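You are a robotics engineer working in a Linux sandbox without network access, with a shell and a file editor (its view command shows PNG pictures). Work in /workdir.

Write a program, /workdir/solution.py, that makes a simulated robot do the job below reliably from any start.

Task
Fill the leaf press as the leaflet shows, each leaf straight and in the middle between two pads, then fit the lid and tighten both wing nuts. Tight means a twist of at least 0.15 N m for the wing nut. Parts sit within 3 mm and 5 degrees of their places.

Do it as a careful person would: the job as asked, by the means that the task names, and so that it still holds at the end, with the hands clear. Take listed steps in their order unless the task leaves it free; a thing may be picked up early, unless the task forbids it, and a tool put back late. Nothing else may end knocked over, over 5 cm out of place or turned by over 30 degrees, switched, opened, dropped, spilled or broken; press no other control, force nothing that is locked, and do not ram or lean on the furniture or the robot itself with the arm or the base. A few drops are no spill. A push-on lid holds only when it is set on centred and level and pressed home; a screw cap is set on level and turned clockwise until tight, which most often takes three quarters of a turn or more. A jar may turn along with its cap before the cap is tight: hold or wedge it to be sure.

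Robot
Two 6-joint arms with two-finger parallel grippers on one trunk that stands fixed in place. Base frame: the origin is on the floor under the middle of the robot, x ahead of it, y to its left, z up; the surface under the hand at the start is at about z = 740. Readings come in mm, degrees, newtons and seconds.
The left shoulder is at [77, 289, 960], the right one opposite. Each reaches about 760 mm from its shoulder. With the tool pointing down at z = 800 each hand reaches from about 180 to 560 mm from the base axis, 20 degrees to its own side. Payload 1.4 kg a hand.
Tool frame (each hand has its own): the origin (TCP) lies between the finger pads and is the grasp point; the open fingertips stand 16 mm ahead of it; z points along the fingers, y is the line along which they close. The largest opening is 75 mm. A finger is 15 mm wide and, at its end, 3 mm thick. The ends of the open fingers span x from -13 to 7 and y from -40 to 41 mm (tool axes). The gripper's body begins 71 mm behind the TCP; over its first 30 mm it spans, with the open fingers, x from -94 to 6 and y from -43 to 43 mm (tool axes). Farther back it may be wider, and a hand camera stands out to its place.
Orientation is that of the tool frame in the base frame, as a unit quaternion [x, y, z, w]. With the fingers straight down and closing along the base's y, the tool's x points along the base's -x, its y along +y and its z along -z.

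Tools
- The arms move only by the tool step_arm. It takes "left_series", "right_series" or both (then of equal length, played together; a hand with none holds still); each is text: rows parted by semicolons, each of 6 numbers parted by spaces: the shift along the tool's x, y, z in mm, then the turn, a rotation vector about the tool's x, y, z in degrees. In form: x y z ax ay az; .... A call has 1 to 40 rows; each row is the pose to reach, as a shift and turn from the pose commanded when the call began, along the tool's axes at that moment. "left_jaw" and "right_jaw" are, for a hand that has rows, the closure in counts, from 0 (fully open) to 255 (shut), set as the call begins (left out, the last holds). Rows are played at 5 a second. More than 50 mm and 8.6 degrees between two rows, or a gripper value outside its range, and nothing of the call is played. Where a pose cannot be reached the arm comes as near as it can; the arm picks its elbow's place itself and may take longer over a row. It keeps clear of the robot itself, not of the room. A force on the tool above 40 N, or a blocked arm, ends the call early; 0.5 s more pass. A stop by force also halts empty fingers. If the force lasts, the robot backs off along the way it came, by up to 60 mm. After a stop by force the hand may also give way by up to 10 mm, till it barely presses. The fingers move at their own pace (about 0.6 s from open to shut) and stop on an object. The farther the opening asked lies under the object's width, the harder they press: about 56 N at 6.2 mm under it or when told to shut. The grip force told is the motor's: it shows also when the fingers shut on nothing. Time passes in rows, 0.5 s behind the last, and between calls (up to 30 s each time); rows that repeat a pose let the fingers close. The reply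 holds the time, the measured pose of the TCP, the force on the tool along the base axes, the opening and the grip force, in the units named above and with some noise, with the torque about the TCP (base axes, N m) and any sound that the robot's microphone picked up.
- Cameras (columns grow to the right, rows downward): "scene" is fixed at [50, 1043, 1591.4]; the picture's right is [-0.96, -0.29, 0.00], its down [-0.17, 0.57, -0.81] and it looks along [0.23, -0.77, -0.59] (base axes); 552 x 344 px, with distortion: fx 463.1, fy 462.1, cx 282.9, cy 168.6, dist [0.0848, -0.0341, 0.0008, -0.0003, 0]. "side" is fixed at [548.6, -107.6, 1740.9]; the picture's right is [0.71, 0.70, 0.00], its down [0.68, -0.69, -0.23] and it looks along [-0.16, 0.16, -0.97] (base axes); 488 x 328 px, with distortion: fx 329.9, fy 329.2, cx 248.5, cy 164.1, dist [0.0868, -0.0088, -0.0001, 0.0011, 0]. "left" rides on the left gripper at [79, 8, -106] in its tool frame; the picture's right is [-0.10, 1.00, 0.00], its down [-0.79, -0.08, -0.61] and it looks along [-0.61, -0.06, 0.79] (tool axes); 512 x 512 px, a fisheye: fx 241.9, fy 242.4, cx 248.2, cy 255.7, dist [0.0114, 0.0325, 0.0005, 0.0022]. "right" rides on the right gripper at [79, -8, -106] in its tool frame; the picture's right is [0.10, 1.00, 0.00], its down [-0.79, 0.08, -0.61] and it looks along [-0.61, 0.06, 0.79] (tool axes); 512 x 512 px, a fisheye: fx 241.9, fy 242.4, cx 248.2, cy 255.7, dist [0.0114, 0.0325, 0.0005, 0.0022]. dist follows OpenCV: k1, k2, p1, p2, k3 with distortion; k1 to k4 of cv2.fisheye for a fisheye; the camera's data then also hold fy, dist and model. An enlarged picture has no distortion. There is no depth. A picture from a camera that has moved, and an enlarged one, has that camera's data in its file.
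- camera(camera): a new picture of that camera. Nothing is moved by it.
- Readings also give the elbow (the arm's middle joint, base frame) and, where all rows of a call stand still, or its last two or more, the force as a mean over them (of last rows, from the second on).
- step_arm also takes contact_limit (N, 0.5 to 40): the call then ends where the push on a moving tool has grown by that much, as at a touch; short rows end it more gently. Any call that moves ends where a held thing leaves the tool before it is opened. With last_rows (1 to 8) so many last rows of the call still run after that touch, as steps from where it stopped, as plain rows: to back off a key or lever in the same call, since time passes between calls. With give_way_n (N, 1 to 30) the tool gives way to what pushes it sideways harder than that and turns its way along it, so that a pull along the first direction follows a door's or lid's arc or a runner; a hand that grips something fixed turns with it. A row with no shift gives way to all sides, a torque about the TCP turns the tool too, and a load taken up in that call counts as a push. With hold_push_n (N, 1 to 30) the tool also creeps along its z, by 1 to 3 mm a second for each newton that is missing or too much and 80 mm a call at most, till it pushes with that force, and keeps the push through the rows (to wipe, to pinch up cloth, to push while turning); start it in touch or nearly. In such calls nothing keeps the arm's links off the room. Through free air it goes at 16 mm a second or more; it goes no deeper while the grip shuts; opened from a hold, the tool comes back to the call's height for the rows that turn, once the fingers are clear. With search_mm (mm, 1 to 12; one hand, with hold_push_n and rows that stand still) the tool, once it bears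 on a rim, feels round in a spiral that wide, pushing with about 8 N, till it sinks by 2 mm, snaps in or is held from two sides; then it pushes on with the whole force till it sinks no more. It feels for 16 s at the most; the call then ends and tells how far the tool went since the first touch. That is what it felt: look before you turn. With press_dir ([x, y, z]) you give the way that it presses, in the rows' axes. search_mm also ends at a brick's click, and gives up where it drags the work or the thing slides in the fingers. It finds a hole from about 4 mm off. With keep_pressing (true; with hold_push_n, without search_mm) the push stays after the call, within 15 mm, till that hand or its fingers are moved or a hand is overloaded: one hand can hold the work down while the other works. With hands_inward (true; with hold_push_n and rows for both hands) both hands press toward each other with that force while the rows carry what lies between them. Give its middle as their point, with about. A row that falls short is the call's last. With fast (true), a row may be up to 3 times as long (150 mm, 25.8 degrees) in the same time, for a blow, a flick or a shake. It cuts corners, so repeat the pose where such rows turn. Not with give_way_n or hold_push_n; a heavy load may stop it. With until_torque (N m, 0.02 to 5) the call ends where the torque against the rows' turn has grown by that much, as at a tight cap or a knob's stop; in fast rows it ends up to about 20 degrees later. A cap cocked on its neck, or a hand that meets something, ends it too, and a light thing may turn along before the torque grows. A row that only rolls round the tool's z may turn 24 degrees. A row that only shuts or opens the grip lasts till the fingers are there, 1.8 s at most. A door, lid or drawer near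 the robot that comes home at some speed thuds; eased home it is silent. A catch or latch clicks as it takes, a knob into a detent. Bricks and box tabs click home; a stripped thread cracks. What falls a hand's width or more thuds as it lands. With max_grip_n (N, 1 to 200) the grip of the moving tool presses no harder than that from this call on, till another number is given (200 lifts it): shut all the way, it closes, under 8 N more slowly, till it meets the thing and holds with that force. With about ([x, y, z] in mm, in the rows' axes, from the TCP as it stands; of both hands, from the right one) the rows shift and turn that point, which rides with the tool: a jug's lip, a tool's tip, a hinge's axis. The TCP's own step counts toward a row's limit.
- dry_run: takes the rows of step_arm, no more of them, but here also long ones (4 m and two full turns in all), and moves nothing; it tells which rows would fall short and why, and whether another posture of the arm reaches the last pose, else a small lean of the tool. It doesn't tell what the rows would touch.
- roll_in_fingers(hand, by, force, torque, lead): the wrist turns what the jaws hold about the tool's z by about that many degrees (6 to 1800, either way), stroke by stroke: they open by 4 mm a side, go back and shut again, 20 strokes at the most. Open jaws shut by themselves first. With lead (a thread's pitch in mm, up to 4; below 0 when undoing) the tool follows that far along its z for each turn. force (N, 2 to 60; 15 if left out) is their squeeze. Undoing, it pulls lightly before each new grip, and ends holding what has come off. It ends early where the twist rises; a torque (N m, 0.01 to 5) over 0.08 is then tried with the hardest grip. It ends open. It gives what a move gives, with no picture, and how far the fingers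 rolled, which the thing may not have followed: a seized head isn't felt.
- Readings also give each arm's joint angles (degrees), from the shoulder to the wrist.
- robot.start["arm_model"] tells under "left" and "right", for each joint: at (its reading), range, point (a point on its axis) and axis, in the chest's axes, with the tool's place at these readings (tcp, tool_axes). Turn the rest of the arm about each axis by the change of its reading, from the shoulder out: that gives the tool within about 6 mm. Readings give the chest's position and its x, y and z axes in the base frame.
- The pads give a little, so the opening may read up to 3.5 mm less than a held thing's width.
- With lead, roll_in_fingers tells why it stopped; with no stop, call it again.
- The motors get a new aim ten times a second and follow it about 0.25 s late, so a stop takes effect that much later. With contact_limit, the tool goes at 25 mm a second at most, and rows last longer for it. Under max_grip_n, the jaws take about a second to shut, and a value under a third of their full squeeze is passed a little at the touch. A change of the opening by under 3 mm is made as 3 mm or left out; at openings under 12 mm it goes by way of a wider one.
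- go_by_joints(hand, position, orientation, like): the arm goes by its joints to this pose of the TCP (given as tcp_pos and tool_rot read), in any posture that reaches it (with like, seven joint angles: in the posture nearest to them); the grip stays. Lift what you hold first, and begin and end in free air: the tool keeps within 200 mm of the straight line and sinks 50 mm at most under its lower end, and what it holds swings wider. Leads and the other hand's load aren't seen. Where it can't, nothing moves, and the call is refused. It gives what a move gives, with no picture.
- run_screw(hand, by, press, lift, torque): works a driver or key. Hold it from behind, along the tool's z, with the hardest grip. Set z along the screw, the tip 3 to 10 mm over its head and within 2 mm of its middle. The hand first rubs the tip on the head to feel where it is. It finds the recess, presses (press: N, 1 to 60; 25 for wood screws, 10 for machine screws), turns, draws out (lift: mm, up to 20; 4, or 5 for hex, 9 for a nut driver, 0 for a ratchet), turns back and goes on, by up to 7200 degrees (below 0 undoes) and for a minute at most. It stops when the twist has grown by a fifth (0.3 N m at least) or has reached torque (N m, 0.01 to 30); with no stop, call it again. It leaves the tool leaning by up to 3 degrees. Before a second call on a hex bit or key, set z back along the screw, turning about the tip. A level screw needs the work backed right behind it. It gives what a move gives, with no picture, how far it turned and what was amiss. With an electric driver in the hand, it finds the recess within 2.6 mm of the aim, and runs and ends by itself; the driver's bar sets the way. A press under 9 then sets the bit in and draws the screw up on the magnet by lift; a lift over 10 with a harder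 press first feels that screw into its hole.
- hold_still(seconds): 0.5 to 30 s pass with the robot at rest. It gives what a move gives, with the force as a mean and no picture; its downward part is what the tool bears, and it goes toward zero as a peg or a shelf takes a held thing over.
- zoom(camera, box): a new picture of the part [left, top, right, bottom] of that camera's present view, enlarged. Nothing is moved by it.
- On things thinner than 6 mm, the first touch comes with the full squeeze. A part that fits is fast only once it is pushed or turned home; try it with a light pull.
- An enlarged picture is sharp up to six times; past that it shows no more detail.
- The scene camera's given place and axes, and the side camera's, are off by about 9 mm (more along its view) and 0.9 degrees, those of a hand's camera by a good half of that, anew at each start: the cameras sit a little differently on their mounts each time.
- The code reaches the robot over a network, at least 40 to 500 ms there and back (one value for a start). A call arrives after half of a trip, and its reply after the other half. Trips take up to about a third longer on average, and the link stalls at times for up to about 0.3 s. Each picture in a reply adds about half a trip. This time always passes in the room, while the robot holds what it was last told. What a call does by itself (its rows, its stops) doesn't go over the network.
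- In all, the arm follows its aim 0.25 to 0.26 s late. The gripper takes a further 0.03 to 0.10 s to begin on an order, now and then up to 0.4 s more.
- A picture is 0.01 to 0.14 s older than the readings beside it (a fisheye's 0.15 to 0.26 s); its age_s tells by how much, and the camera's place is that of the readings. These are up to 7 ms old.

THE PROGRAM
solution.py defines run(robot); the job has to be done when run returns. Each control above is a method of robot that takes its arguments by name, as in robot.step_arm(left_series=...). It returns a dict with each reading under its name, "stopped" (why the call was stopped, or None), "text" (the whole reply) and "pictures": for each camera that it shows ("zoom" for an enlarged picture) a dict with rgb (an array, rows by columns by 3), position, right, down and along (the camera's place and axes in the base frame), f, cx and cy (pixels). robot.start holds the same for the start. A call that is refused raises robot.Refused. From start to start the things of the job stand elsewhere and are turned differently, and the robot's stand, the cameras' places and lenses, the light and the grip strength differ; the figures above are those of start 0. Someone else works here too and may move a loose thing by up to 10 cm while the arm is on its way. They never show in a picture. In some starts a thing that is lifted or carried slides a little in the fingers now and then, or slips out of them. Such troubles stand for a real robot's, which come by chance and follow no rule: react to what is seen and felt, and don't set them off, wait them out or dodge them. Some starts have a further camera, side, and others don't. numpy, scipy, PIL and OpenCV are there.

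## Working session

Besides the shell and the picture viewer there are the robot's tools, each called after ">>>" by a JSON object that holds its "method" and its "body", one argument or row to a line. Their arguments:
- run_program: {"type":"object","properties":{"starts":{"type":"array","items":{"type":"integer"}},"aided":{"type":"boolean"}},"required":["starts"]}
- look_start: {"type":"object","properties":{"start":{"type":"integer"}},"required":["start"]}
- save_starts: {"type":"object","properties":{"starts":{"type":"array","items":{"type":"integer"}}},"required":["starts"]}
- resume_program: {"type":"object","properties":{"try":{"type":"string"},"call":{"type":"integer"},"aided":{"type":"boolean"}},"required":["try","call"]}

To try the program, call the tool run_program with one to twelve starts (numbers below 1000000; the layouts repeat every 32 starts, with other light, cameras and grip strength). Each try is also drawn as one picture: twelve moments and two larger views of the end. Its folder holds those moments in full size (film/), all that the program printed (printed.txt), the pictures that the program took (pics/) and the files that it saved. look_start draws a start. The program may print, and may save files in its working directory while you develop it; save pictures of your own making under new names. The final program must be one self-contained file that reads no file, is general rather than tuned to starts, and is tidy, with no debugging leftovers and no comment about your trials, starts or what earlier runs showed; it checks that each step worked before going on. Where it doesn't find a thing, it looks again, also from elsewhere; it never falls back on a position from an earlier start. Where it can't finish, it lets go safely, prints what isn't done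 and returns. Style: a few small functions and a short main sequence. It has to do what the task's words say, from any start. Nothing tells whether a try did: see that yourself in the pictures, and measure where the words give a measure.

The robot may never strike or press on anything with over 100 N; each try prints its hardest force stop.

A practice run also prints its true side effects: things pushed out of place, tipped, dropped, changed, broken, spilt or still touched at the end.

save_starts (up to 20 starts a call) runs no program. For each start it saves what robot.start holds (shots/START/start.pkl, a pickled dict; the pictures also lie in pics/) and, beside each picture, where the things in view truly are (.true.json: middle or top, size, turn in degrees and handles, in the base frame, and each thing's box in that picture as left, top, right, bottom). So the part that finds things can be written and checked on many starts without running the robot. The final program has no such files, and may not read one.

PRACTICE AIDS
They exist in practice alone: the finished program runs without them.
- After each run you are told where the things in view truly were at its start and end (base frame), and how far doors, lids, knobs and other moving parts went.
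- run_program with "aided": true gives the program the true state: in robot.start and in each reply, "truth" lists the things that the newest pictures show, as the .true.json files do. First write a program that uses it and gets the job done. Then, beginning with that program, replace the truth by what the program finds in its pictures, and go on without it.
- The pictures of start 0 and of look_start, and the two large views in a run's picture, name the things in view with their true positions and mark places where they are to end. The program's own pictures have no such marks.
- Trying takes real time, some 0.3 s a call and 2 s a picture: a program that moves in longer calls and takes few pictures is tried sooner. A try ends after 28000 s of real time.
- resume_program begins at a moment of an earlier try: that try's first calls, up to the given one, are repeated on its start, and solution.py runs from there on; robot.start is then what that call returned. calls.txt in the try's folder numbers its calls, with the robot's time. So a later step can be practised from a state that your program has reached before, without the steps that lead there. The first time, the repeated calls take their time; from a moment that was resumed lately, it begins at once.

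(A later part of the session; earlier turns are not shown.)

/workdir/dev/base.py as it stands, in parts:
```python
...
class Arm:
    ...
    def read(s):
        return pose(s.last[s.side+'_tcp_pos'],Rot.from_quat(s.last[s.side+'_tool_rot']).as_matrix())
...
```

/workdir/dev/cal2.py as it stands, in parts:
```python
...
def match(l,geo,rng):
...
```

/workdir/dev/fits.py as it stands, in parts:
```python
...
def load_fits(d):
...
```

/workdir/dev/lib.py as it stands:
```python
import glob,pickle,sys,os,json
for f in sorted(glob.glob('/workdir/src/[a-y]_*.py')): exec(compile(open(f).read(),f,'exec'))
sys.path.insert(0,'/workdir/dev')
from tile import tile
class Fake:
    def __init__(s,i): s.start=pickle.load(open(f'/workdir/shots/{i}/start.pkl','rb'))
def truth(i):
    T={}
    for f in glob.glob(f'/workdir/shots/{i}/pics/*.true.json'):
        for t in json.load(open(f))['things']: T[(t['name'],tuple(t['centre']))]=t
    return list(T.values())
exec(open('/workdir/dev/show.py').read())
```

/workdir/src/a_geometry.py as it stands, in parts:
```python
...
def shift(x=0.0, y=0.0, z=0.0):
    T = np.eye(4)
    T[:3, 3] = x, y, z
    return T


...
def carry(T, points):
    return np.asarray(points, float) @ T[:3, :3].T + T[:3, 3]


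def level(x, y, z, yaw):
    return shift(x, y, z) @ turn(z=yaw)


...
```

>>> {"method": "run_program", "body": {
  "starts": [10,1],
  "aided": true
}}

```text
start 10: the program ran to its end; ended at 720 s after 420 calls; force stops 0; side effects: none; picture: runs/019_start10/film.png
truly, at the start (base frame, mm): press base middle [306.0, 40.0, 769.0], turned 106.0 degrees; blotting pad middle [298.0, 308.0, 754.0], turned -92.0 degrees; red oak leaf middle [367.0, -123.0, 753.0], turned -82.0 degrees; blotting pad middle [383.0, 305.0, 754.0], turned -92.0 degrees; yellow beech leaf middle [452.0, -112.0, 753.0], turned -82.0 degrees; blotting pad middle [468.0, 303.0, 754.0], turned -92.0 degrees; green salal leaf middle [283.0, -134.0, 753.0], turned -82.0 degrees; blotting pad middle [553.0, 301.0, 754.0], turned -92.0 degrees; press lid middle [555.0, -132.0, 758.0], turned -77.0 degrees; wing nut middle [462.0, 102.0, 750.0], turned -86.0 degrees; wing nut middle [563.0, 61.0, 746.0], turned -174.0 degrees; leaf rest middle [409.0, -117.0, 746.0], turned -82.0 degrees; oak tray middle [375.0, 590.0, 751.0], turned -90.0 degrees; pad rest middle [425.0, 304.0, 746.0], turned -92.0 degrees; twin vase middle [557.0, 600.0, 789.0], turned -90.0 degrees; blue t-shirt middle [498.0, -569.0, 742.0], its own corners (two of the hem, then the upper outer ends) [[246.0, -436.0, 742.0], [292.0, -766.0, 742.0], [647.0, -803.0, 743.0], [577.0, -303.0, 743.0]], the middle of its top edge [699.0, -541.0, 742.0], 100% lying open
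truly, at the end (base frame, mm): press base middle [303.0, 36.0, 769.0], turned 83.0 degrees; blotting pad middle [301.0, 34.0, 756.0], turned -97.0 degrees; red oak leaf middle [303.0, 35.0, 760.0], turned 83.0 degrees; blotting pad middle [303.0, 34.0, 763.0], turned -97.0 degrees; yellow beech leaf middle [303.0, 35.0, 766.0], turned 83.0 degrees; blotting pad middle [303.0, 34.0, 769.0], turned -97.0 degrees; green salal leaf middle [303.0, 37.0, 772.0], turned 83.0 degrees; blotting pad middle [304.0, 34.0, 775.0], turned -97.0 degrees; press lid middle [304.0, 35.0, 784.0], turned -97.0 degrees; wing nut middle [462.0, 102.0, 750.0], turned -86.0 degrees; wing nut middle [563.0, 61.0, 746.0], turned -174.0 degrees; pad rest middle [425.0, 304.0, 746.0], turned -92.0 degrees; oak tray middle [375.0, 590.0, 751.0], turned -90.0 degrees; blue t-shirt middle [498.0, -569.0, 742.0], its own corners (two of the hem, then the upper outer ends) [[246.0, -436.0, 742.0], [292.0, -766.0, 742.0], [647.0, -803.0, 743.0], [577.0, -303.0, 743.0]], the middle of its top edge [699.0, -541.0, 742.0], 100% lying open; leaf rest middle [409.0, -117.0, 746.0], turned -82.0 degrees; twin vase middle [557.0, 600.0, 789.0], turned -90.0 degrees
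0.09 -0.1 ] w55.4 s0.99 r0.09 post0.00 hole1.00
[643 p128] sight_press right (293.8 38.3 742.4 y83.4 t0.0) top(294.7 36.7 743.0 y83.7 t0.3) s0.96 bolts 0.90 n121 off[-1.4 -1.2  0.3  0.4]
[645 p129] measure_load [-1.39  0.05  0.63 -0.14 -0.29  0.08] w55.4 s0.82 r0.27 post0.00 hole0.42
[659 p130] measure_load [-0.53  0.04  0.38  0.   -0.49  0.02] w55.4 s0.74 r0.31 post0.00 hole0.29
[660 p131] measure_load [ 0.36 -0.04 -0.33  0.05  0.12 -0.04] w55.4 s0.80 r0.29 post0.00 hole0.42
[663 p132] sight_press right (295.1 36.9 741.6 y83.7 t0.0) top(294.1 34.4 739.9 y83.7 t1.4) s0.99 bolts 0.96 n136 off[-1.6 -0.4  1.   0.1]
[665 p133] measure_load [ 1.5  -0.1  -0.48 -0.25  0.53 -0.09] w55.4 s0.92 r0.16 post0.00 hole0.46
[679 p134] measure_load [ 0.    0.07 -0.1   0.21 -0.06  0.01] w55.4 s0.95 r0.13 post0.00 hole0.67
[684 p135] sight_press right (294.3 37.4 742.0 y84.6 t0.0) top(294.2 36.7 743.5 y83.9 t0.4) s0.99 bolts 1.00 n26 off[-0.4 -0.4  1.  -0.2]
[684 p135] misplaced lid OK [-0.94 -0.12  1.47  0.37 -0.22 -0.7 ] s0.99 r0.08 post0.00 hole0.00
    T press base [303.0, 36.0, 769.0] [160.0, 56.0, 58.0] 83.0 0
    T blotting pad [301.0, 34.0, 756.0] [160.0, 56.0, 5.0] -97.0 0
    T red oak leaf [303.0, 35.0, 760.0] [100.0, 39.0, 2.0] 83.0 0
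    T blotting pad [303.0, 34.0, 763.0] [160.0, 56.0, 5.0] -97.0 0
    T yellow beech leaf [303.0, 35.0, 766.0] [100.0, 40.0, 2.0] 83.0 0
    T blotting pad [303.0, 34.0, 769.0] [160.0, 56.0, 5.0] -97.0 0
    T green salal leaf [303.0, 37.0, 772.0] [100.0, 40.0, 2.0] 83.0 0
    T blotting pad [304.0, 34.0, 775.0] [160.0, 56.0, 5.0] -97.0 0
    T press lid [304.0, 35.0, 784.0] [160.0, 56.0, 12.0] -97.0 0
[684 p136] persist == DONE add_layer lid call 399 cpu 24
[715 p144] sight_press left (295.8 36.3 742.0 y83.2 t0.0) top(296.2 36.0 742.3 y83.4 t0.9) s0.97 bolts 1.00 n19 off[-0.2 -0.5  0.4  0.2]
    T press base [303.0, 36.0, 769.0] [160.0, 56.0, 58.0] 83.0 0
    T blotting pad [301.0, 34.0, 756.0] [160.0, 56.0, 5.0] -97.0 0
    T red oak leaf [303.0, 35.0, 760.0] [100.0, 39.0, 2.0] 83.0 0
    T blotting pad [303.0, 34.0, 763.0] [160.0, 56.0, 5.0] -97.0 0
    T yellow beech leaf [303.0, 35.0, 766.0] [100.0, 40.0, 2.0] 83.0 0
    T blotting pad [303.0, 34.0, 769.0] [160.0, 56.0, 5.0] -97.0 0
    T green salal leaf [303.0, 37.0, 772.0] [100.0, 40.0, 2.0] 83.0 0
    T blotting pad [304.0, 34.0, 775.0] [160.0, 56.0, 5.0] -97.0 0
    T press lid [304.0, 35.0, 784.0] [160.0, 56.0, 12.0] -97.0 0
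[715 p145] persist == DONE g  call 419 cpu 25

start 1: the program crashed; ended at 1457 s after 743 calls; force stops 0; side effects: none; picture: runs/019_start1/film.png
truly, at the start (base frame, mm): press base middle [381.0, 120.0, 769.0], turned 149.0 degrees; blotting pad middle [283.0, 421.0, 754.0], turned -94.0 degrees; red oak leaf middle [357.0, -75.0, 753.0], turned -91.0 degrees; blotting pad middle [368.0, 415.0, 754.0], turned -94.0 degrees; yellow beech leaf middle [442.0, -77.0, 753.0], turned -91.0 degrees; blotting pad middle [453.0, 409.0, 754.0], turned -94.0 degrees; green salal leaf middle [272.0, -73.0, 753.0], turned -91.0 degrees; blotting pad middle [538.0, 403.0, 754.0], turned -94.0 degrees; press lid middle [526.0, -78.0, 758.0], turned -91.0 degrees; wing nut middle [452.0, 228.0, 746.0], turned 162.0 degrees; wing nut middle [567.0, 253.0, 750.0], turned -86.0 degrees; leaf rest middle [399.0, -76.0, 746.0], turned -91.0 degrees; pad rest middle [410.0, 412.0, 746.0], turned -94.0 degrees; oak tray middle [375.0, 690.0, 751.0], turned -90.0 degrees; twin vase middle [557.0, 700.0, 789.0], turned -90.0 degrees; blue t-shirt middle [498.0, -469.0, 742.0], its own corners (two of the hem, then the upper outer ends) [[246.0, -336.0, 742.0], [292.0, -666.0, 742.0], [647.0, -703.0, 743.0], [577.0, -203.0, 743.0]], the middle of its top edge [699.0, -441.0, 742.0], 100% lying open
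truly, at the end (base frame, mm): press base middle [302.0, 85.0, 769.0], turned 77.0 degrees; blotting pad middle [301.0, 85.0, 756.0], turned -103.0 degrees; red oak leaf middle [301.0, 82.0, 760.0], turned 77.0 degrees; blotting pad middle [302.0, 83.0, 763.0], turned -103.0 degrees; yellow beech leaf middle [442.0, -77.0, 753.0], turned -91.0 degrees; blotting pad middle [303.0, 85.0, 768.0], turned -103.0 degrees; green salal leaf middle [272.0, -73.0, 753.0], turned -91.0 degrees; blotting pad middle [303.0, 86.0, 773.0], turned -103.0 degrees; press lid middle [526.0, -78.0, 758.0], turned -91.0 degrees; wing nut middle [452.0, 228.0, 746.0], turned 162.0 degrees; wing nut middle [567.0, 253.0, 750.0], turned -86.0 degrees; leaf rest middle [399.0, -76.0, 746.0], turned -91.0 degrees; blue t-shirt middle [498.0, -469.0, 742.0], its own corners (two of the hem, then the upper outer ends) [[246.0, -336.0, 742.0], [292.0, -666.0, 742.0], [647.0, -703.0, 743.0], [577.0, -203.0, 743.0]], the middle of its top edge [699.0, -441.0, 742.0], 100% lying open; leaf press leaflet middle [727.0, 120.0, 873.0], turned -84.0 degrees; pad rest middle [410.0, 412.0, 746.0], turned -94.0 degrees
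 pad (294.5 98.0 772.8 y78.5 t0.0) -> (293.2 98.7 772.0 y78.9 t0.0) s0.94 r0.12 post0.00 hole0.58
[1404 p261] pick pad w55.9
[1405 p262] measure_load [-1.09  0.42  2.2   0.1   0.56  0.01] w55.9 s0.99 r0.07 post0.00 hole0.96
[1409 p263] sight_press left (294.0 97.5 741.9 y78.9 t0.0) top(292.3 97.4 743.1 y78.7 t1.1) s0.98 bolts 0.93 n229 off[-0.4  1.5  1.2 -0.2]
[1412 p264] measure_load [-0.02  0.02  0.05  0.05  0.25  0.  ] w55.9 s0.99 r0.08 post0.00 hole1.00
[1425 p265] measure_load [-0.    0.   -0.   -0.04  0.1  -0.01] w55.9 s0.98 r0.08 post0.00 hole0.88
[1433 p266] sight_press left MISSED top(295.3 96.7 754.0 y78.8 t0.6) s0.98 bolts 0.46 n115 off[ 0.3  0.2 12.9  0.1]
[1440 p267] sight_press left MISSED top(294.8 96.7 754.2 y78.5 t0.6) s1.00 bolts 0.47 n113 off[ 1.   0.2 12.7  0. ]
[1442 p269] sight_press left (297.3 97.1 741.9 y78.3 t0.0) top(297.9 98.6 754.6 y78.5 t0.4) s0.97 bolts 0.74 n93 off[ 1.6 -0.4 12.8  0.3]
[1446 p270] sight_press left MISSED top(295.7 96.5 754.7 y78.4 t0.6) s1.00 bolts 0.43 n115 off[ 1.1  0.1 12.6  0.1]
[1449 p272] sight_press left (297.6 97.3 741.9 y78.2 t0.0) top(298.3 98.7 754.6 y78.4 t0.4) s0.97 bolts 0.76 n90 off[ 1.6 -0.4 12.7  0.3]
[1453 p273] sight_press left MISSED top(295.7 96.3 754.7 y78.4 t0.7) s1.00 bolts 0.46 n119 off[ 1.  -0.3 12.6  0.3]
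[1455 p275] sight_press left (297.2 96.9 742.1 y78.1 t0.0) top(297.8 98.2 754.7 y78.4 t0.3) s0.97 bolts 0.72 n93 off[ 1.4 -0.4 12.5  0.3]
[1455 p275] TROUBLE in misplaced : the press cannot be measured
Traceback (most recent call last):
  File "solution.py", line 1792, in run
    persist(add_layer, cell, kind)
    ~~~~~~~^^^^^^^^^^^^^^^^^^^^^^^
  File "solution.py", line 1693, in g
    try: r=f(*a,**k)
           ~^^^^^^^^
  File "solution.py", line 1380, in persist
    return step(cell, *details)
  File "solution.py", line 1364, in add_layer
    hint = misplaced(cell, arm, kind, flip)
  File "solution.py", line 1693, in g
    try: r=f(*a,**k)
           ~^^^^^^^^
  File "solution.py", line 1346, in misplaced
    view = cell.sight_press(arm) or cell.check_press(arm)
                                    ~~~~~~~~~~~~~~~~^^^^^
  File "solution.py", line 1098, in check_press
    raise Trouble("the press cannot be measured")
<run_path>.Trouble: the press cannot be measured
```

```bash
cd /workdir; grep -v "^    T" runs/019_start1/printed.txt | sed -n '14,75p' | cut -c1-190
```

```text
[100 p22] sight_press left (374.5 133.8 742.0 y150.5 t0.0) top(374.6 133.7 742.0 y150.5 t0.1) s0.94 post0.88
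[100 p22] plan_move press base (374.5 133.8 742.0 y150.5 t0.0) right at0 tilt0 -> (290.0 90.0 742.0 y80.0 t0.0)
[112 p23] sight_press right (374.1 134.8 742.2 y150.6 t0.0) top(374.0 134.2 743.0 y150.6 t0.2) s0.98 post0.95
[125 p23] pick press base w55.6
[137 p24] sight_press right (291.2 92.1 742.1 y80.2 t0.0) top(291.3 92.0 742.3 y80.2 t0.2) s0.96 post0.88
[137 p25] persist == DONE g  call 65 cpu 5
[140 p26] sight_press right (291.4 93.0 742.3 y80.0 t0.0) top(291.8 93.5 743.2 y80.0 t0.3) s0.98 post0.99
[144 p27] sight_press right (291.3 93.4 741.8 y80.1 t0.0) top(290.4 91.9 741.3 y80.0 t0.2) s0.92 post0.88
[149 p28] sight_press right (292.3 92.9 741.9 y79.8 t0.0) top(291.6 91.8 740.7 y79.8 t0.3) s0.95 post0.91
[152 p29] sight_press right (292.8 94.1 742.6 y80.1 t0.0) top(291.9 94.4 743.1 y80.4 t0.2) s0.93 post0.85
[158 p30] sight_press right (292.6 94.1 742.4 y80.0 t0.0) top(292.7 94.8 743.0 y79.9 t0.3) s0.93 post0.83
[161 p31] sight_press right (292.6 94.2 741.7 y80.0 t0.0) top(292.2 93.3 740.3 y79.9 t0.3) s0.93 post0.83
[170 p32] sight_press left (288.7 93.6 742.0 y80.3 t0.0) top(293.2 91.6 742.1 y80.2 t0.4) s0.93 post0.82
[175 p33] sight_press left (288.9 93.5 742.9 y80.1 t0.0) top(288.6 93.4 743.6 y80.1 t0.3) s0.97 post0.98
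[180 p34] sight_press left (290.4 91.6 741.6 y79.9 t0.0) top(290.1 93.2 741.4 y80.1 t0.9) s0.94 post0.84
[183 p35] sight_press left (289.8 92.1 741.4 y79.8 t0.0) top(289.9 91.6 741.0 y79.6 t0.2) s0.93 post0.88
[189 p36] sight_press left (289.3 92.0 741.7 y79.9 t0.0) top(288.3 92.2 741.1 y80.0 t0.6) s0.92 post0.81
[192 p37] sight_press left (290.1 90.6 741.6 y80.1 t0.0) top(289.4 92.5 739.6 y80.0 t0.6) s0.87 post0.66
[201 p39] sight right lid (518.0 -66.0 748.0 y90.0 t0.0) -> (522.3 -64.2 747.8 y90.7 t0.0) s1.00 r0.04 post0.00 hole1.00
[204 p41] persist == DONE free_the_leaves  call 99 cpu 7
[212 p43] sight left pad (264.0 434.0 748.0 y90.0 t0.0) -> (265.7 435.2 755.4 y87.4 t0.0) s0.97 r0.09 post0.00 hole0.83
[212 p43] plan_move pad (265.7 435.2 755.4 y87.4 t0.0) left at0 tilt0 -> (290.1 90.6 753.6 y80.1 t0.0)
[218 p44] sight left pad (265.7 435.2 755.4 y87.4 t0.0) -> (258.3 431.1 752.9 y87.4 t0.0) s0.97 r0.10 post0.00 hole0.92
[231 p44] pick pad w55.6
[232 p45] measure_load [-0.99 -0.39  1.11  1.65 -0.48 -0.14] w55.6 s0.99 r0.07 post0.00 hole0.92
[239 p46] sight_press left (290.6 92.5 741.6 y80.2 t0.0) top(291.0 92.3 741.3 y80.1 t0.2) s0.97 post0.95
[241 p47] measure_load [ 0.01 -0.01 -0.09 -0.13  0.01 -0.03] w55.6 s1.00 r0.07 post0.00 hole1.00
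[258 p48] measure_load [-0.05  0.    0.1   0.05  0.96 -0.04] w55.6 s0.96 r0.09 post0.00 hole0.75
[265 p49] sight_press left (290.7 91.8 741.8 y80.3 t0.0) top(291.0 92.3 743.9 y80.3 t0.8) s0.97 bolts 0.85 n142 off[ 0.5 -0.2  2.4 -0. ]
[265 p49] misplaced pad OK [ 0.68 -0.26  2.17  0.22  0.7   0.01] s0.97 r0.10 post0.00 hole0.00
[265 p50] persist == DONE add_layer pad call 128 cpu 9
[275 p52] sight right red leaf (350.0 -78.0 748.0 y90.0 t0.0) -> (351.1 -66.8 750.1 y-89.3 t0.0) s0.95 r0.17 post0.00 hole0.00
[275 p52] plan_move red leaf (351.1 -66.8 750.1 y-89.3 t0.0) left at6 tilt0 -> (290.7 91.8 758.3 y80.3 t0.0)
[286 p53] sight left red leaf (351.1 -66.8 750.1 y-89.3 t0.0) -> (357.8 -66.9 760.4 y-89.5 t0.0) s0.95 r0.15 post0.00 hole0.00
[301 p53] pick red leaf w38.2
[302 p54] measure_load [ 0.75 -0.54 -2.37  0.3  -1.03 -0.4 ] w38.2 s0.97 r0.16 post0.00 hole0.00
[310 p55] sight_press left (290.2 92.0 741.9 y80.4 t0.0) top(290.6 92.6 743.3 y80.1 t1.1) s0.98 bolts 0.93 n241 off[ 0.7 -0.2  1.4 -0.3]
[313 p56] measure_load [ 1.31 -0.18 -2.13  0.98 -1.06  0.02] w38.2 s0.99 r0.13 post0.00 hole0.00
[332 p57] sight_press left (288.1 91.5 741.7 y80.6 t0.0) top(286.5 91.7 744.1 y80.7 t1.0) s0.97 bolts 0.88 n138 off[-0.1  1.4  2.7  0.1]
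[332 p57] misplaced red leaf OK [ 0.15 -1.08 -1.79  0.32 -0.21 -0.09] s0.99 r0.13 post0.00 hole0.00
[332 p58] persist == DONE add_layer red leaf call 156 cpu 11
[338 p60] sight left pad (348.0 434.0 748.0 y90.0 t0.0) -> (348.4 432.3 755.1 y87.5 t0.0) s0.99 r0.08 post0.00 hole0.96
[338 p60] plan_move pad (348.4 432.3 755.1 y87.5 t0.0) left at0 tilt0 -> (288.1 91.5 760.2 y80.6 t0.0)
[344 p61] sight left pad (348.4 432.3 755.1 y87.5 t0.0) -> (344.3 428.6 753.4 y87.3 t0.0) s0.97 r0.11 post0.00 hole1.00
[351 p61] pick pad w55.4
[353 p62] measure_load [ 0.35 -0.31  2.43  1.2  -0.77  0.05] w55.4 s0.98 r0.09 post0.00 hole0.96
[359 p63] sight_press left (288.4 92.3 741.7 y81.1 t0.0) top(286.8 92.5 742.9 y80.8 t1.1) s0.98 bolts 0.91 n233 off[ 0.   1.6  1.3 -0.3]
[361 p64] measure_load [ 0.08  0.03 -0.08 -0.07 -0.01 -0.02] w55.4 s0.99 r0.08 post0.00 hole1.00
[367 p65] measure_load [-0.38 -0.02  0.09  0.05 -0.15  0.  ] w55.4 s0.94 r0.11 post0.00 hole0.79
[375 p66] sight_press left (286.8 90.9 742.0 y80.4 t0.0) top(288.4 91.9 743.5 y80.9 t0.6) s0.99 bolts 0.77 n111 off[ 0.9 -0.7  2.  -0.3]
[375 p66] misplaced pad BAD [ 1.43 -1.6   1.56  0.32  0.5   0.49] s0.98 r0.09 post0.00 hole0.00
[380 p67] sight left pad (288.6 92.0 762.0 y80.9 t0.6) -> (290.2 92.2 763.1 y80.5 t0.0) s0.96 r0.09 post0.00 hole0.67
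[384 p69] sight left pad (434.0 428.0 748.0 y84.0 t0.0) -> (433.5 427.0 753.9 y87.3 t0.0) s0.98 r0.07 post0.00 hole0.92
[384 p69] plan_move pad (433.5 427.0 753.9 y87.3 t0.0) left at0 tilt0 -> (286.8 90.9 760.5 y80.4 t0.0)
[390 p70] sight left pad (433.5 427.0 753.9 y87.3 t0.0) -> (431.1 426.6 754.0 y87.5 t0.0) s0.97 r0.10 post0.00 hole0.92
[403 p70] pick pad w55.4
[404 p71] measure_load [-0.3  -1.16  1.76  0.47 -1.21 -0.16] w55.4 s0.98 r0.07 post0.00 hole0.88
[410 p72] sight_press left (288.3 92.6 742.0 y81.3 t0.0) top(289.1 93.5 749.3 y81.1 t1.4) s0.99 bolts 0.82 n236 off[ 1.  -0.7  7.3 -0.3]
[413 p73] measure_load [-0.03  0.01  0.01 -0.1  -0.05 -0.03] w55.4 s0.99 r0.08 post0.00 hole0.92
[429 p74] measure_load [ 0.02  0.01  0.02  0.01  0.42 -0.01] w55.4 s0.99 r0.08 post0.00 hole1.00
[431 p75] measure_load [-0.03 -0.03  0.02 -0.04  0.23 -0.01] w55.4 s0.98 r0.09 post0.00 hole0.88
[435 p76] sight_press left (289.7 91.4 742.0 y79.7 t0.0) top(289.2 91.5 749.9 y80.8 t1.2) s0.99 bolts 0.99 n95 off[ 0.1 -0.6  7.9  0.2]
```

```bash
cd /workdir; grep -v "^    T" runs/019_start10/printed.txt | grep -v "measure_load\|sight " | sed -n '11,90p' | cut -c1-170
```

```text
[49 p12] sight_press right (293.5 42.4 742.0 y106.3 t0.0) top(292.5 41.2 741.2 y106.6 t0.4) s0.96 post0.99
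[54 p13] sight_press right (293.6 43.1 741.7 y106.3 t0.0) top(292.2 42.2 739.4 y106.5 t0.5) s0.96 post0.88
[57 p14] sight_press right (293.3 44.3 742.5 y106.1 t0.0) top(294.9 43.4 743.5 y106.5 t0.4) s0.94 post0.88
[88 p22] sight_press left (293.2 44.0 742.1 y106.0 t0.0) top(293.7 43.7 742.1 y105.9 t0.6) s0.95 post0.88
[88 p22] plan_move press base (293.2 44.0 742.1 y106.0 t0.0) right at0 tilt0 -> (290.0 40.0 742.0 y80.0 t0.0)
[98 p23] sight_press right (292.8 44.3 742.1 y106.2 t0.0) top(292.8 43.9 742.2 y106.2 t0.2) s0.96 post0.90
[104 p23] pick press base w55.7
[113 p24] sight_press right (290.9 41.6 741.7 y79.9 t0.0) top(290.9 41.3 741.3 y79.9 t0.2) s0.97 post0.92
[113 p25] persist == DONE g  call 63 cpu 5
[114 p26] sight_press right (291.5 42.7 741.6 y80.0 t0.0) top(291.4 42.5 740.9 y80.0 t1.0) s0.94 post0.91
[118 p27] sight_press right (291.4 41.7 741.6 y79.7 t0.0) top(291.3 41.5 741.5 y79.7 t0.5) s0.93 post0.92
[122 p28] sight_press right (291.7 41.8 742.2 y79.6 t0.0) top(292.0 41.3 742.4 y79.6 t0.2) s0.95 post0.92
[125 p29] sight_press right (291.7 41.9 742.5 y79.7 t0.0) top(291.8 41.9 742.8 y79.7 t0.1) s0.97 post0.95
[129 p30] sight_press right (291.6 41.0 743.0 y79.3 t0.0) top(292.7 41.5 743.9 y79.2 t0.0) s0.96 post0.91
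[132 p31] sight_press right (291.5 41.6 742.0 y79.5 t0.0) top(292.6 43.4 743.7 y79.4 t0.4) s0.93 post0.87
[140 p32] sight_press left (291.8 41.7 742.0 y79.6 t0.0) top(291.4 41.9 742.1 y79.7 t0.4) s0.98 post0.95
[144 p33] sight_press left (291.9 41.5 742.6 y79.5 t0.0) top(292.1 41.8 743.1 y79.4 t0.2) s0.97 post0.99
[149 p34] sight_press left (291.7 41.2 741.9 y79.6 t0.0) top(291.5 40.9 741.8 y79.5 t0.4) s0.95 post0.86
[151 p35] sight_press left (291.7 41.2 741.6 y79.5 t0.0) top(291.4 41.1 741.4 y79.5 t0.3) s0.95 post0.98
[156 p36] sight_press left (292.8 40.1 741.4 y79.5 t0.0) top(290.8 42.0 740.6 y79.9 t0.2) s0.93 post0.79
[158 p37] sight_press left (292.5 39.2 741.7 y79.7 t0.0) top(292.8 40.3 740.4 y79.6 t0.3) s0.91 post0.78
[169 p42] persist == DONE free_the_leaves  call 98 cpu 7
[175 p44] plan_move pad (279.8 312.9 752.1 y88.2 t0.0) left at0 tilt0 -> (292.5 39.2 753.7 y79.7 t0.0)
[191 p45] pick pad w55.4
[197 p47] sight_press left (294.2 38.1 742.1 y79.2 t0.0) top(294.2 37.9 742.8 y79.3 t0.3) s0.93 post0.86
[216 p51] sight_press left (289.0 39.7 742.5 y82.9 t0.0) top(289.0 40.0 742.9 y82.9 t0.7) s0.96 post0.90
[239 p54] sight_press left (290.4 39.3 742.7 y82.7 t0.0) top(291.5 38.5 744.7 y82.7 t0.4) s0.97 bolts 0.94 n142 off[-0.8 -1.4  1.6  0. ]
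[239 p54] misplaced pad OK [-0.82 -1.29  1.86  0.28 -0.23  0.02] s0.97 r0.08 post0.00 hole0.00
[239 p55] persist == DONE add_layer pad call 141 cpu 9
[248 p57] plan_move red leaf (356.9 -122.5 750.0 y-82.1 t0.0) right at6 tilt0 -> (290.4 39.3 759.2 y82.7 t0.0)
[266 p58] pick red leaf w38.3
[275 p60] sight_press right (290.1 41.1 743.2 y83.1 t0.0) top(290.7 39.7 744.8 y83.2 t0.4) s0.95 bolts 0.90 n245 off[-0.8 -1.   0.4 -0.1]
[293 p62] sight_press right (287.3 40.8 742.4 y84.0 t0.0) top(285.8 39.5 746.9 y84.2 t1.8) s0.93 bolts 0.99 n138 off[-1.5  1.5  4.   0.2]
[293 p62] misplaced red leaf OK [-0.69 -0.95 -0.44  0.41 -0.3  -0.15] s0.99 r0.14 post0.00 hole0.00
[293 p63] persist == DONE add_layer red leaf call 168 cpu 11
[300 p65] plan_move pad (365.7 310.9 751.5 y88.5 t0.0) left at0 tilt0 -> (287.3 40.8 760.9 y84.0 t0.0)
[311 p66] pick pad w55.4
[318 p68] sight_press left (289.8 39.5 742.7 y84.1 t0.0) top(288.6 38.1 744.3 y83.6 t0.4) s0.97 bolts 0.89 n233 off[-1.6  1.   0.7 -0.5]
[337 p72] sight_press left (290.8 39.0 743.3 y82.9 t0.0) top(288.2 38.0 744.8 y83.4 t0.1) s0.96 bolts 0.78 n275 off[-1.4  2.1  0.7  0.4]
[355 p76] sight_press left (290.9 39.4 742.7 y84.0 t0.0) top(289.5 37.8 743.5 y83.4 t0.8) s0.98 bolts 0.88 n237 off[-1.8  1.2  0.  -0.5]
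[368 p80] sight_press left (290.6 38.2 742.8 y83.7 t0.0) top(288.7 37.4 744.0 y83.5 t0.3) s0.96 bolts 0.75 n266 off[-1.1  1.6  0.8 -0.3]
[390 p83] sight_press left (289.2 37.5 742.0 y83.1 t0.0) top(289.4 37.4 744.5 y82.7 t0.6) s0.96 bolts 0.88 n100 off[-0.4  0.1  2.1  0.1]
[390 p83] misplaced pad OK [-0.1  -0.42  2.43  0.56 -0.08 -0.4 ] s0.94 r0.11 post0.00 hole0.00
[390 p84] persist == DONE add_layer pad call 233 cpu 13
[398 p86] plan_move yellow leaf (441.5 -110.9 749.8 y-82.6 t0.0) right at2 tilt0 -> (289.2 37.5 765.0 y83.1 t0.0)
[416 p87] pick yellow leaf w38.9
[425 p89] sight_press right (290.2 40.2 742.6 y83.3 t0.0) top(290.1 38.8 743.9 y83.2 t0.2) s0.96 bolts 0.96 n205 off[-1.1 -0.5  0.8 -0. ]
[443 p91] sight_press right (289.0 39.1 742.1 y83.6 t0.0) top(288.7 37.6 744.6 y83.3 t1.0) s0.97 bolts 0.99 n118 off[-1.5  0.1  2.4 -0.3]
[443 p91] misplaced yellow leaf OK [ 0.5  -1.28 -1.85  0.24 -0.94  0.02] s0.99 r0.11 post0.00 hole0.00
[443 p92] persist == DONE add_layer yellow leaf call 259 cpu 16
[450 p94] plan_move pad (451.9 308.5 751.2 y88.3 t0.0) left at0 tilt0 -> (289.0 39.1 767.1 y83.6 t0.0)
[467 p95] pick pad w55.4
[473 p97] sight_press left (292.2 38.5 741.8 y83.1 t0.0) top(291.9 37.5 742.7 y83.1 t0.9) s0.97 bolts 0.90 n185 off[-1.1  0.2  1.  -0. ]
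[494 p100] sight_press left (292.8 36.6 742.0 y83.0 t0.0) top(292.3 36.4 744.1 y83.2 t0.4) s0.97 bolts 0.90 n90 off[-0.2  0.1  2.2  0. ]
[494 p100] misplaced pad OK [-0.31  0.29  2.05  0.35 -0.1   0.22] s0.97 r0.06 post0.00 hole0.00
[494 p101] persist == DONE add_layer pad call 288 cpu 17
[502 p103] plan_move green leaf (273.9 -134.2 751.8 y-82.0 t0.0) right at-6 tilt0 -> (292.8 36.6 771.5 y83.0 t0.0)
[518 p104] pick green leaf w38.9
[527 p106] sight_press right (292.2 40.0 742.7 y83.6 t0.0) top(291.8 38.3 743.5 y83.9 t0.4) s0.98 bolts 0.93 n167 off[-1.3 -0.1  0.4  0.4]
[543 p108] sight_press right (292.1 38.9 742.5 y83.6 t0.0) top(291.5 37.3 745.0 y83.7 t0.8) s0.95 bolts 1.00 n103 off[-1.7  0.4  2.2  0.1]
[543 p108] misplaced green leaf OK [ 1.39 -0.16  0.25  0.31 -0.05  0.01] s0.99 r0.12 post0.00 hole0.00
[543 p109] persist == DONE add_layer green leaf call 312 cpu 19
[549 p112] plan_move pad (536.9 305.6 750.2 y88.3 t0.0) left at0 tilt0 -> (292.1 38.9 774.0 y83.6 t0.0)
[566 p113] pick pad w55.4
[573 p115] sight_press left (295.2 38.1 741.7 y83.1 t0.0) top(294.3 37.1 742.1 y83.5 t1.0) s0.99 bolts 0.93 n134 off[-1.2  0.8  0.5  0.4]
[592 p119] sight_press left (293.3 36.6 743.1 y83.6 t0.0) top(293.3 35.7 743.5 y83.3 t0.3) s0.97 bolts 0.92 n168 off[-1.2 -0.3 -0.2 -0.4]
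[614 p122] sight_press left (294.5 36.3 742.0 y82.9 t0.0) top(294.9 36.2 744.1 y83.5 t0.4) s0.95 bolts 0.90 n69 off[ 0.7 -0.8  2.9  0.3]
[614 p122] misplaced pad OK [-0.14 -0.58  2.1   0.33 -0.18  0.66] s0.94 r0.11 post0.00 hole0.00
[614 p123] persist == DONE add_layer pad call 356 cpu 22
[622 p125] plan_move lid (545.0 -129.8 748.2 y103.1 t7.7) right at0 tilt0 -> (294.5 36.3 778.0 y82.9 t0.0)
[637 p126] pick lid w55.4
[643 p128] sight_press right (293.8 38.3 742.4 y83.4 t0.0) top(294.7 36.7 743.0 y83.7 t0.3) s0.96 bolts 0.90 n121 off[-1.4 -1.2  0.3  0.4]
[663 p132] sight_press right (295.1 36.9 741.6 y83.7 t0.0) top(294.1 34.4 739.9 y83.7 t1.4) s0.99 bolts 0.96 n136 off[-1.6 -0.4  1.   0.1]
[684 p135] sight_press right (294.3 37.4 742.0 y84.6 t0.0) top(294.2 36.7 743.5 y83.9 t0.4) s0.99 bolts 1.00 n26 off[-0.4 -0.4  1.  -0.2]
[684 p135] misplaced lid OK [-0.94 -0.12  1.47  0.37 -0.22 -0.7 ] s0.99 r0.08 post0.00 hole0.00
[684 p136] persist == DONE add_layer lid call 399 cpu 24
[715 p144] sight_press left (295.8 36.3 742.0 y83.2 t0.0) top(296.2 36.0 742.3 y83.4 t0.9) s0.97 bolts 1.00 n19 off[-0.2 -0.5  0.4  0.2]
[715 p145] persist == DONE g  call 419 cpu 25
```

```bash
cd /workdir; grep -v "^    T" runs/019_start10/printed.txt | awk '/p4[6-9]\]|p5[0-3]\]|p6[7-9]\]|p7[0-9]\]|p8[0-2]\]|p11[4-9]\]|p12[01]\]/' | grep measure_load | cut -c1-120; python3 dev/fits.py 019_start10 49 70 74 78 117 130
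```

```text
[192 p46] measure_load [-0.83 -0.64  1.74  1.02 -0.63 -0.23] w55.4 s0.98 r0.07 post0.00 hole0.96
[199 p48] measure_load [-0.09 -0.15 -6.73 -1.04  1.08  0.03] w55.1 s0.98 r0.08 post0.00 hole0.88
[213 p49] measure_load [ 0.02  0.01  0.12  0.06  0.03 -0.01] w55.1 s0.94 r0.12 post0.00 hole0.83
[214 p50] measure_load [-0.03  0.01 -0.13 -0.01  0.07 -0.  ] w55.1 s0.94 r0.11 post0.00 hole0.96
[218 p52] measure_load [ 0.03 -0.   -0.   -0.04  0.02  0.  ] w55.1 s0.95 r0.10 post0.00 hole0.88
[232 p53] measure_load [-0.06  0.    0.04  0.09  0.24 -0.  ] w55.1 s0.95 r0.10 post0.00 hole0.88
[313 p67] measure_load [-1.   -0.08  0.46  0.96 -0.54  0.22] w55.4 s0.99 r0.06 post0.00 hole0.96
[320 p69] measure_load [-0.    0.02  0.05 -0.08  0.03  0.  ] w55.4 s0.98 r0.09 post0.00 hole0.96
[334 p70] measure_load [-0.12 -0.05 -0.1   0.08  3.3  -0.08] w55.4 s0.96 r0.09 post0.00 hole0.88
[335 p71] measure_load [ 0.02  0.03 -0.1   0.09  0.06 -0.02] w55.4 s0.97 r0.09 post0.00 hole1.00
[339 p73] measure_load [-0.03 -0.    0.04 -0.12 -0.03  0.01] w55.4 s0.97 r0.09 post0.00 hole0.92
[351 p74] measure_load [ 0.    0.01 -0.01  0.12 -0.52 -0.01] w55.4 s0.98 r0.08 post0.00 hole1.00
[352 p75] measure_load [ 0.01 -0.02  0.05 -0.14 -0.02  0.  ] w55.4 s0.98 r0.08 post0.00 hole0.96
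[357 p77] measure_load [-0.01 -0.01 -0.01  0.02 -0.02  0.  ] w55.4 s0.96 r0.10 post0.00 hole0.83
[364 p78] measure_load [ 0.    0.01 -0.04  0.09  0.24 -0.01] w55.4 s0.94 r0.11 post0.00 hole0.92
[365 p79] measure_load [-0.01  0.02 -0.   -0.14  0.44 -0.02] w55.4 s0.96 r0.09 post0.00 hole0.96
[370 p81] measure_load [ 0.   -0.01  0.    0.08 -0.05 -0.  ] w55.4 s0.97 r0.09 post0.00 hole0.96
[384 p82] measure_load [-0.06 -0.   -0.08  0.19  1.32 -0.05] w55.4 s0.99 r0.08 post0.00 hole0.96
[568 p114] measure_load [-1.98 -0.28  3.45  0.22 -0.57 -0.2 ] w55.4 s0.99 r0.05 post0.00 hole0.96
[575 p116] measure_load [-0.07 -0.06 -4.96 -0.17  0.6   0.06] w55.4 s0.97 r0.08 post0.00 hole0.96
[589 p117] measure_load [-0.11 -0.01 -2.19 -0.22 -0.35  0.05] w55.1 s0.98 r0.07 post0.00 hole0.92
[590 p118] measure_load [-0.05  0.01  0.01 -0.   -0.   -0.01] w55.1 s0.93 r0.12 post0.00 hole0.96
[594 p120] measure_load [-0.    0.01  0.01 -0.07  0.   -0.  ] w55.1 s0.97 r0.09 post0.00 hole0.96
[608 p121] measure_load [ 0.05 -0.01  0.04  0.17 -0.04 -0.01] w55.1 s0.95 r0.11 post0.00 hole0.83
```

View /workdir/view/t.png

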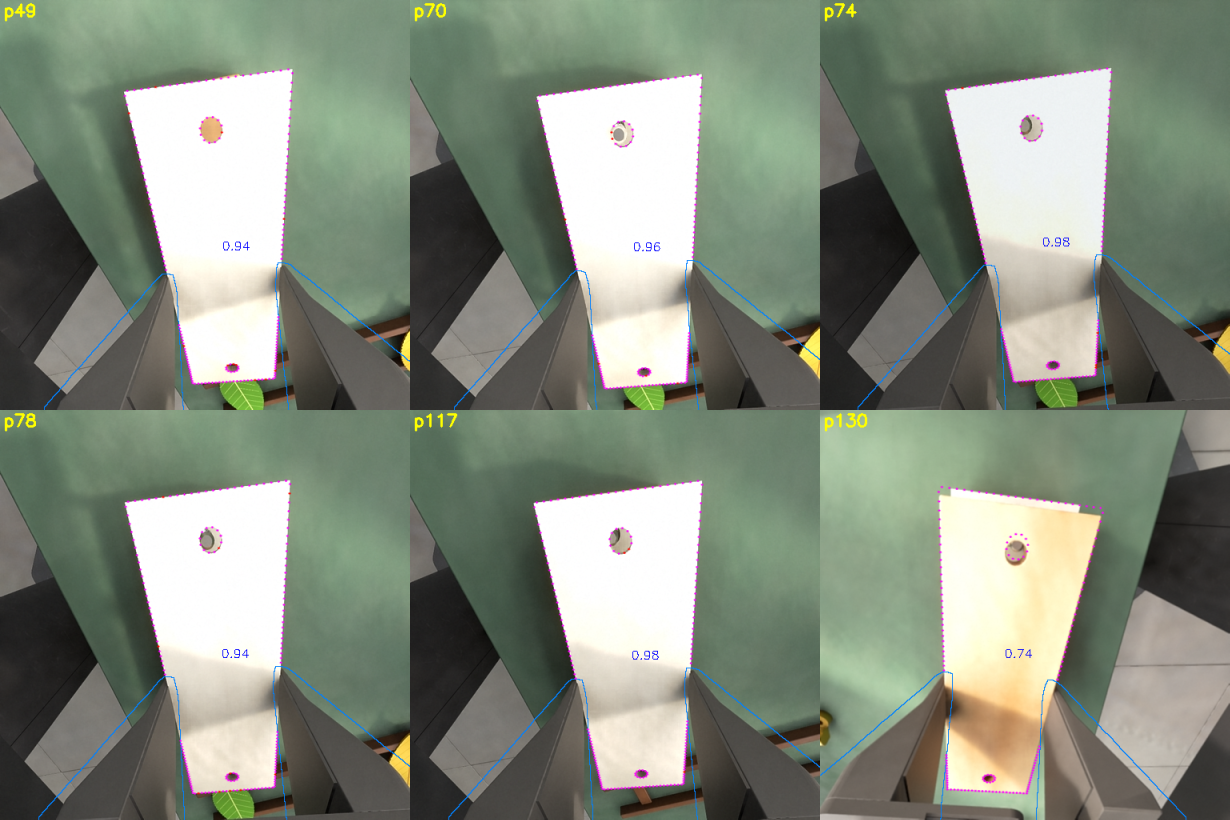

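```bash
cd /workdir; cat > dev/t_thr.py <<'E'
exec(open('/workdir/dev/fits.py').read().split("if __name__")[0])
import re
np.set_printoptions(suppress=True,precision=1,linewidth=170)
d=glob.glob('/workdir/runs/%s*'%sys.argv[1])[0]; F,pics=load_fits(d)
press=None
for l in open(d+'/printed.txt'):
    m=re.match(r'\[(\d+) p(\d+)\] (\w+) (.*)',l)
    if not m: continue
    n=int(m[2])
    if m[3]=='sight_press' and 'MISSED' not in l:
        x,y,z,yaw=map(float,re.search(r'\(([-\d.]+) ([-\d.]+) ([-\d.]+) y([-\d.]+)',l).groups()); press=level(x,y,z,yaw); last=n
    if m[3]=='measure_load' and press is not None:
        r=[r for r in F if r['n']==n][-1]
        if len(r['shape']['holes'])==0: continue
        o=inv(press@shift(z=56.2))@r['pose']
        if norm(o[:2,3])<20: print(n,'after press sight',last,'ends',carry(o,[-66,0,0]),carry(o,[66,0,0]),'cam',carry(inv(press),r['camera'][:3,3]))
E
python3 dev/t_thr.py 019_start10; echo; python3 dev/t_thr.py 019_start1 | head -12
```

```text
48 after press sight 47 ends [-67.7   1.    6.7] [64.3  1.   4.2] cam [ 76.1   1.2 180.7]
49 after press sight 47 ends [-65.9  -0.7   2.1] [66.1 -0.5  2. ] cam [ 75.7  -1.6 178.6]
50 after press sight 47 ends [-66.3  -0.8  17.4] [65.7 -0.9 17.4] cam [ 75.1  -2.3 194.2]
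52 after press sight 51 ends [-67.    0.1  17.4] [65.  -0.1 16.3] cam [ 75.4  -0.5 193.1]
53 after press sight 51 ends [-65.7  -0.7  -6.8] [66.3 -0.2 -6.5] cam [ 74.9  -1.1 170.7]
69 after press sight 68 ends [-66.1   0.1  10.5] [65.9 -0.1 10.4] cam [ 77.6  -0.2 180.4]
70 after press sight 68 ends [-66.   -0.4   0.5] [65.8 -0.6 -7.2] cam [ 77.7  -0.3 166.7]
71 after press sight 68 ends [-67.9  -1.2  22.7] [63.9 -1.9 14.8] cam [ 75.9  -1.8 188.8]
73 after press sight 72 ends [-66.5  -1.1  15.5] [65.5 -1.3 14.3] cam [ 71.6   0.2 188.7]
74 after press sight 72 ends [-65.9  -1.   -1. ] [66.  -0.7 -0. ] cam [ 71.2  -0.2 173.9]
75 after press sight 72 ends [-66.2  -0.8  17.9] [65.8 -0.8 18.6] cam [ 71.2  -0.  192.4]
77 after press sight 76 ends [-66.5  -0.5  11.8] [65.5  0.2 11.6] cam [ 71.7   0.3 185.4]
78 after press sight 76 ends [-65.3   0.1   0.1] [66.7 -0.5 -0.7] cam [ 73.   -0.1 173.3]
79 after press sight 76 ends [-67.7  -0.4  18. ] [64.3 -1.5 15.9] cam [ 71.   -1.1 190.4]
81 after press sight 80 ends [-68.4  -0.   10.1] [63.6  0.1 10.3] cam [ 68.3   0.6 184.9]
82 after press sight 80 ends [-63.7   1.8  -6.3] [68.3  1.8 -8.5] cam [ 72.4   2.  167.8]
98 after press sight 97 ends [-65.6  -1.5  11.9] [66.4 -0.6 12.1] cam [ 78.4  -0.1 180.7]
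99 after press sight 97 ends [-64.8   0.9  -7.6] [67.2  1.  -6.5] cam [ 78.5   0.7 162.1]
116 after press sight 115 ends [-66.8  -0.9   7.6] [65.2  0.1  7.4] cam [ 77.   -0.5 180.6]
117 after press sight 115 ends [-67.2  -0.8   0.9] [64.8 -0.6  0.9] cam [ 77.3  -1.1 175.8]
118 after press sight 115 ends [-67.3  -1.5  12.6] [64.7 -0.7 14. ] cam [ 76.   -2.3 189. ]
120 after press sight 119 ends [-67.6  -1.7  14.2] [64.4 -2.5 12.9] cam [ 78.1  -3.6 187.6]
121 after press sight 119 ends [-66.1   1.2  -7.5] [65.9  0.5 -7.8] cam [ 78.7  -1.4 167. ]
129 after press sight 128 ends [-67.   -0.4  10.8] [64.9 -0.5 12. ] cam [-77.3  -9.  191. ]
130 after press sight 128 ends [-66.4  -0.3  -0.1] [65.6  0.2  1.2] cam [-75.2  -9.1 180.4]
131 after press sight 128 ends [-66.3  -0.3  17.8] [65.7 -0.4 18.5] cam [-75.1  -9.1 198.5]
133 after press sight 132 ends [-67.4  -1.3  10.8] [64.6 -0.8  8.9] cam [-76.5 -10.9 191.4]
134 after press sight 132 ends [-66.7   0.3  -7.7] [65.3  0.4 -7.6] cam [-77.5  -9.  173. ]

47 after press sight 46 ends [-63.    0.8  12.8] [69.   1.1 13.3] cam [-77.5   9.8 196.4]
48 after press sight 46 ends [-65.3  -0.1  -6.9] [66.7  0.3 -8.8] cam [-79.7   8.1 175.5]
64 after press sight 63 ends [-64.4   0.7   9.4] [67.6  0.6 10.2] cam [-78.6   9.5 194.7]
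65 after press sight 63 ends [-66.6   0.7  -6.5] [65.4  0.5 -6.3] cam [-79.3   9.4 179. ]
73 after press sight 72 ends [-66.   -1.6  12.8] [66.  -1.5 14.1] cam [-80.4   5.4 198.2]
74 after press sight 72 ends [-67.1  -1.6   1. ] [64.9 -1.1 -0.4] cam [-79.9   5.6 186.1]
75 after press sight 72 ends [-66.7  -0.9  19.4] [65.3 -0.7 17.5] cam [-79.3   6.5 204.3]
77 after press sight 76 ends [-65.   -2.1   3.6] [67.  -1.1  5.7] cam [-79.6   4.7 196. ]
78 after press sight 76 ends [-66.3  -0.8  -9.3] [65.3 -0.8  1.1] cam [-79.    5.7 188.5]
79 after press sight 76 ends [-66.3  -1.3  13.6] [65.3 -0.9 23.8] cam [-78.9   4.5 211.3]
81 after press sight 80 ends [-66.1   1.3  13.6] [65.9  1.6 13.9] cam [-68.    6.5 211.9]
82 after press sight 80 ends [-66.3  -0.4  -7.8] [65.7 -0.1 -7.7] cam [-67.9   5.4 190.5]
```

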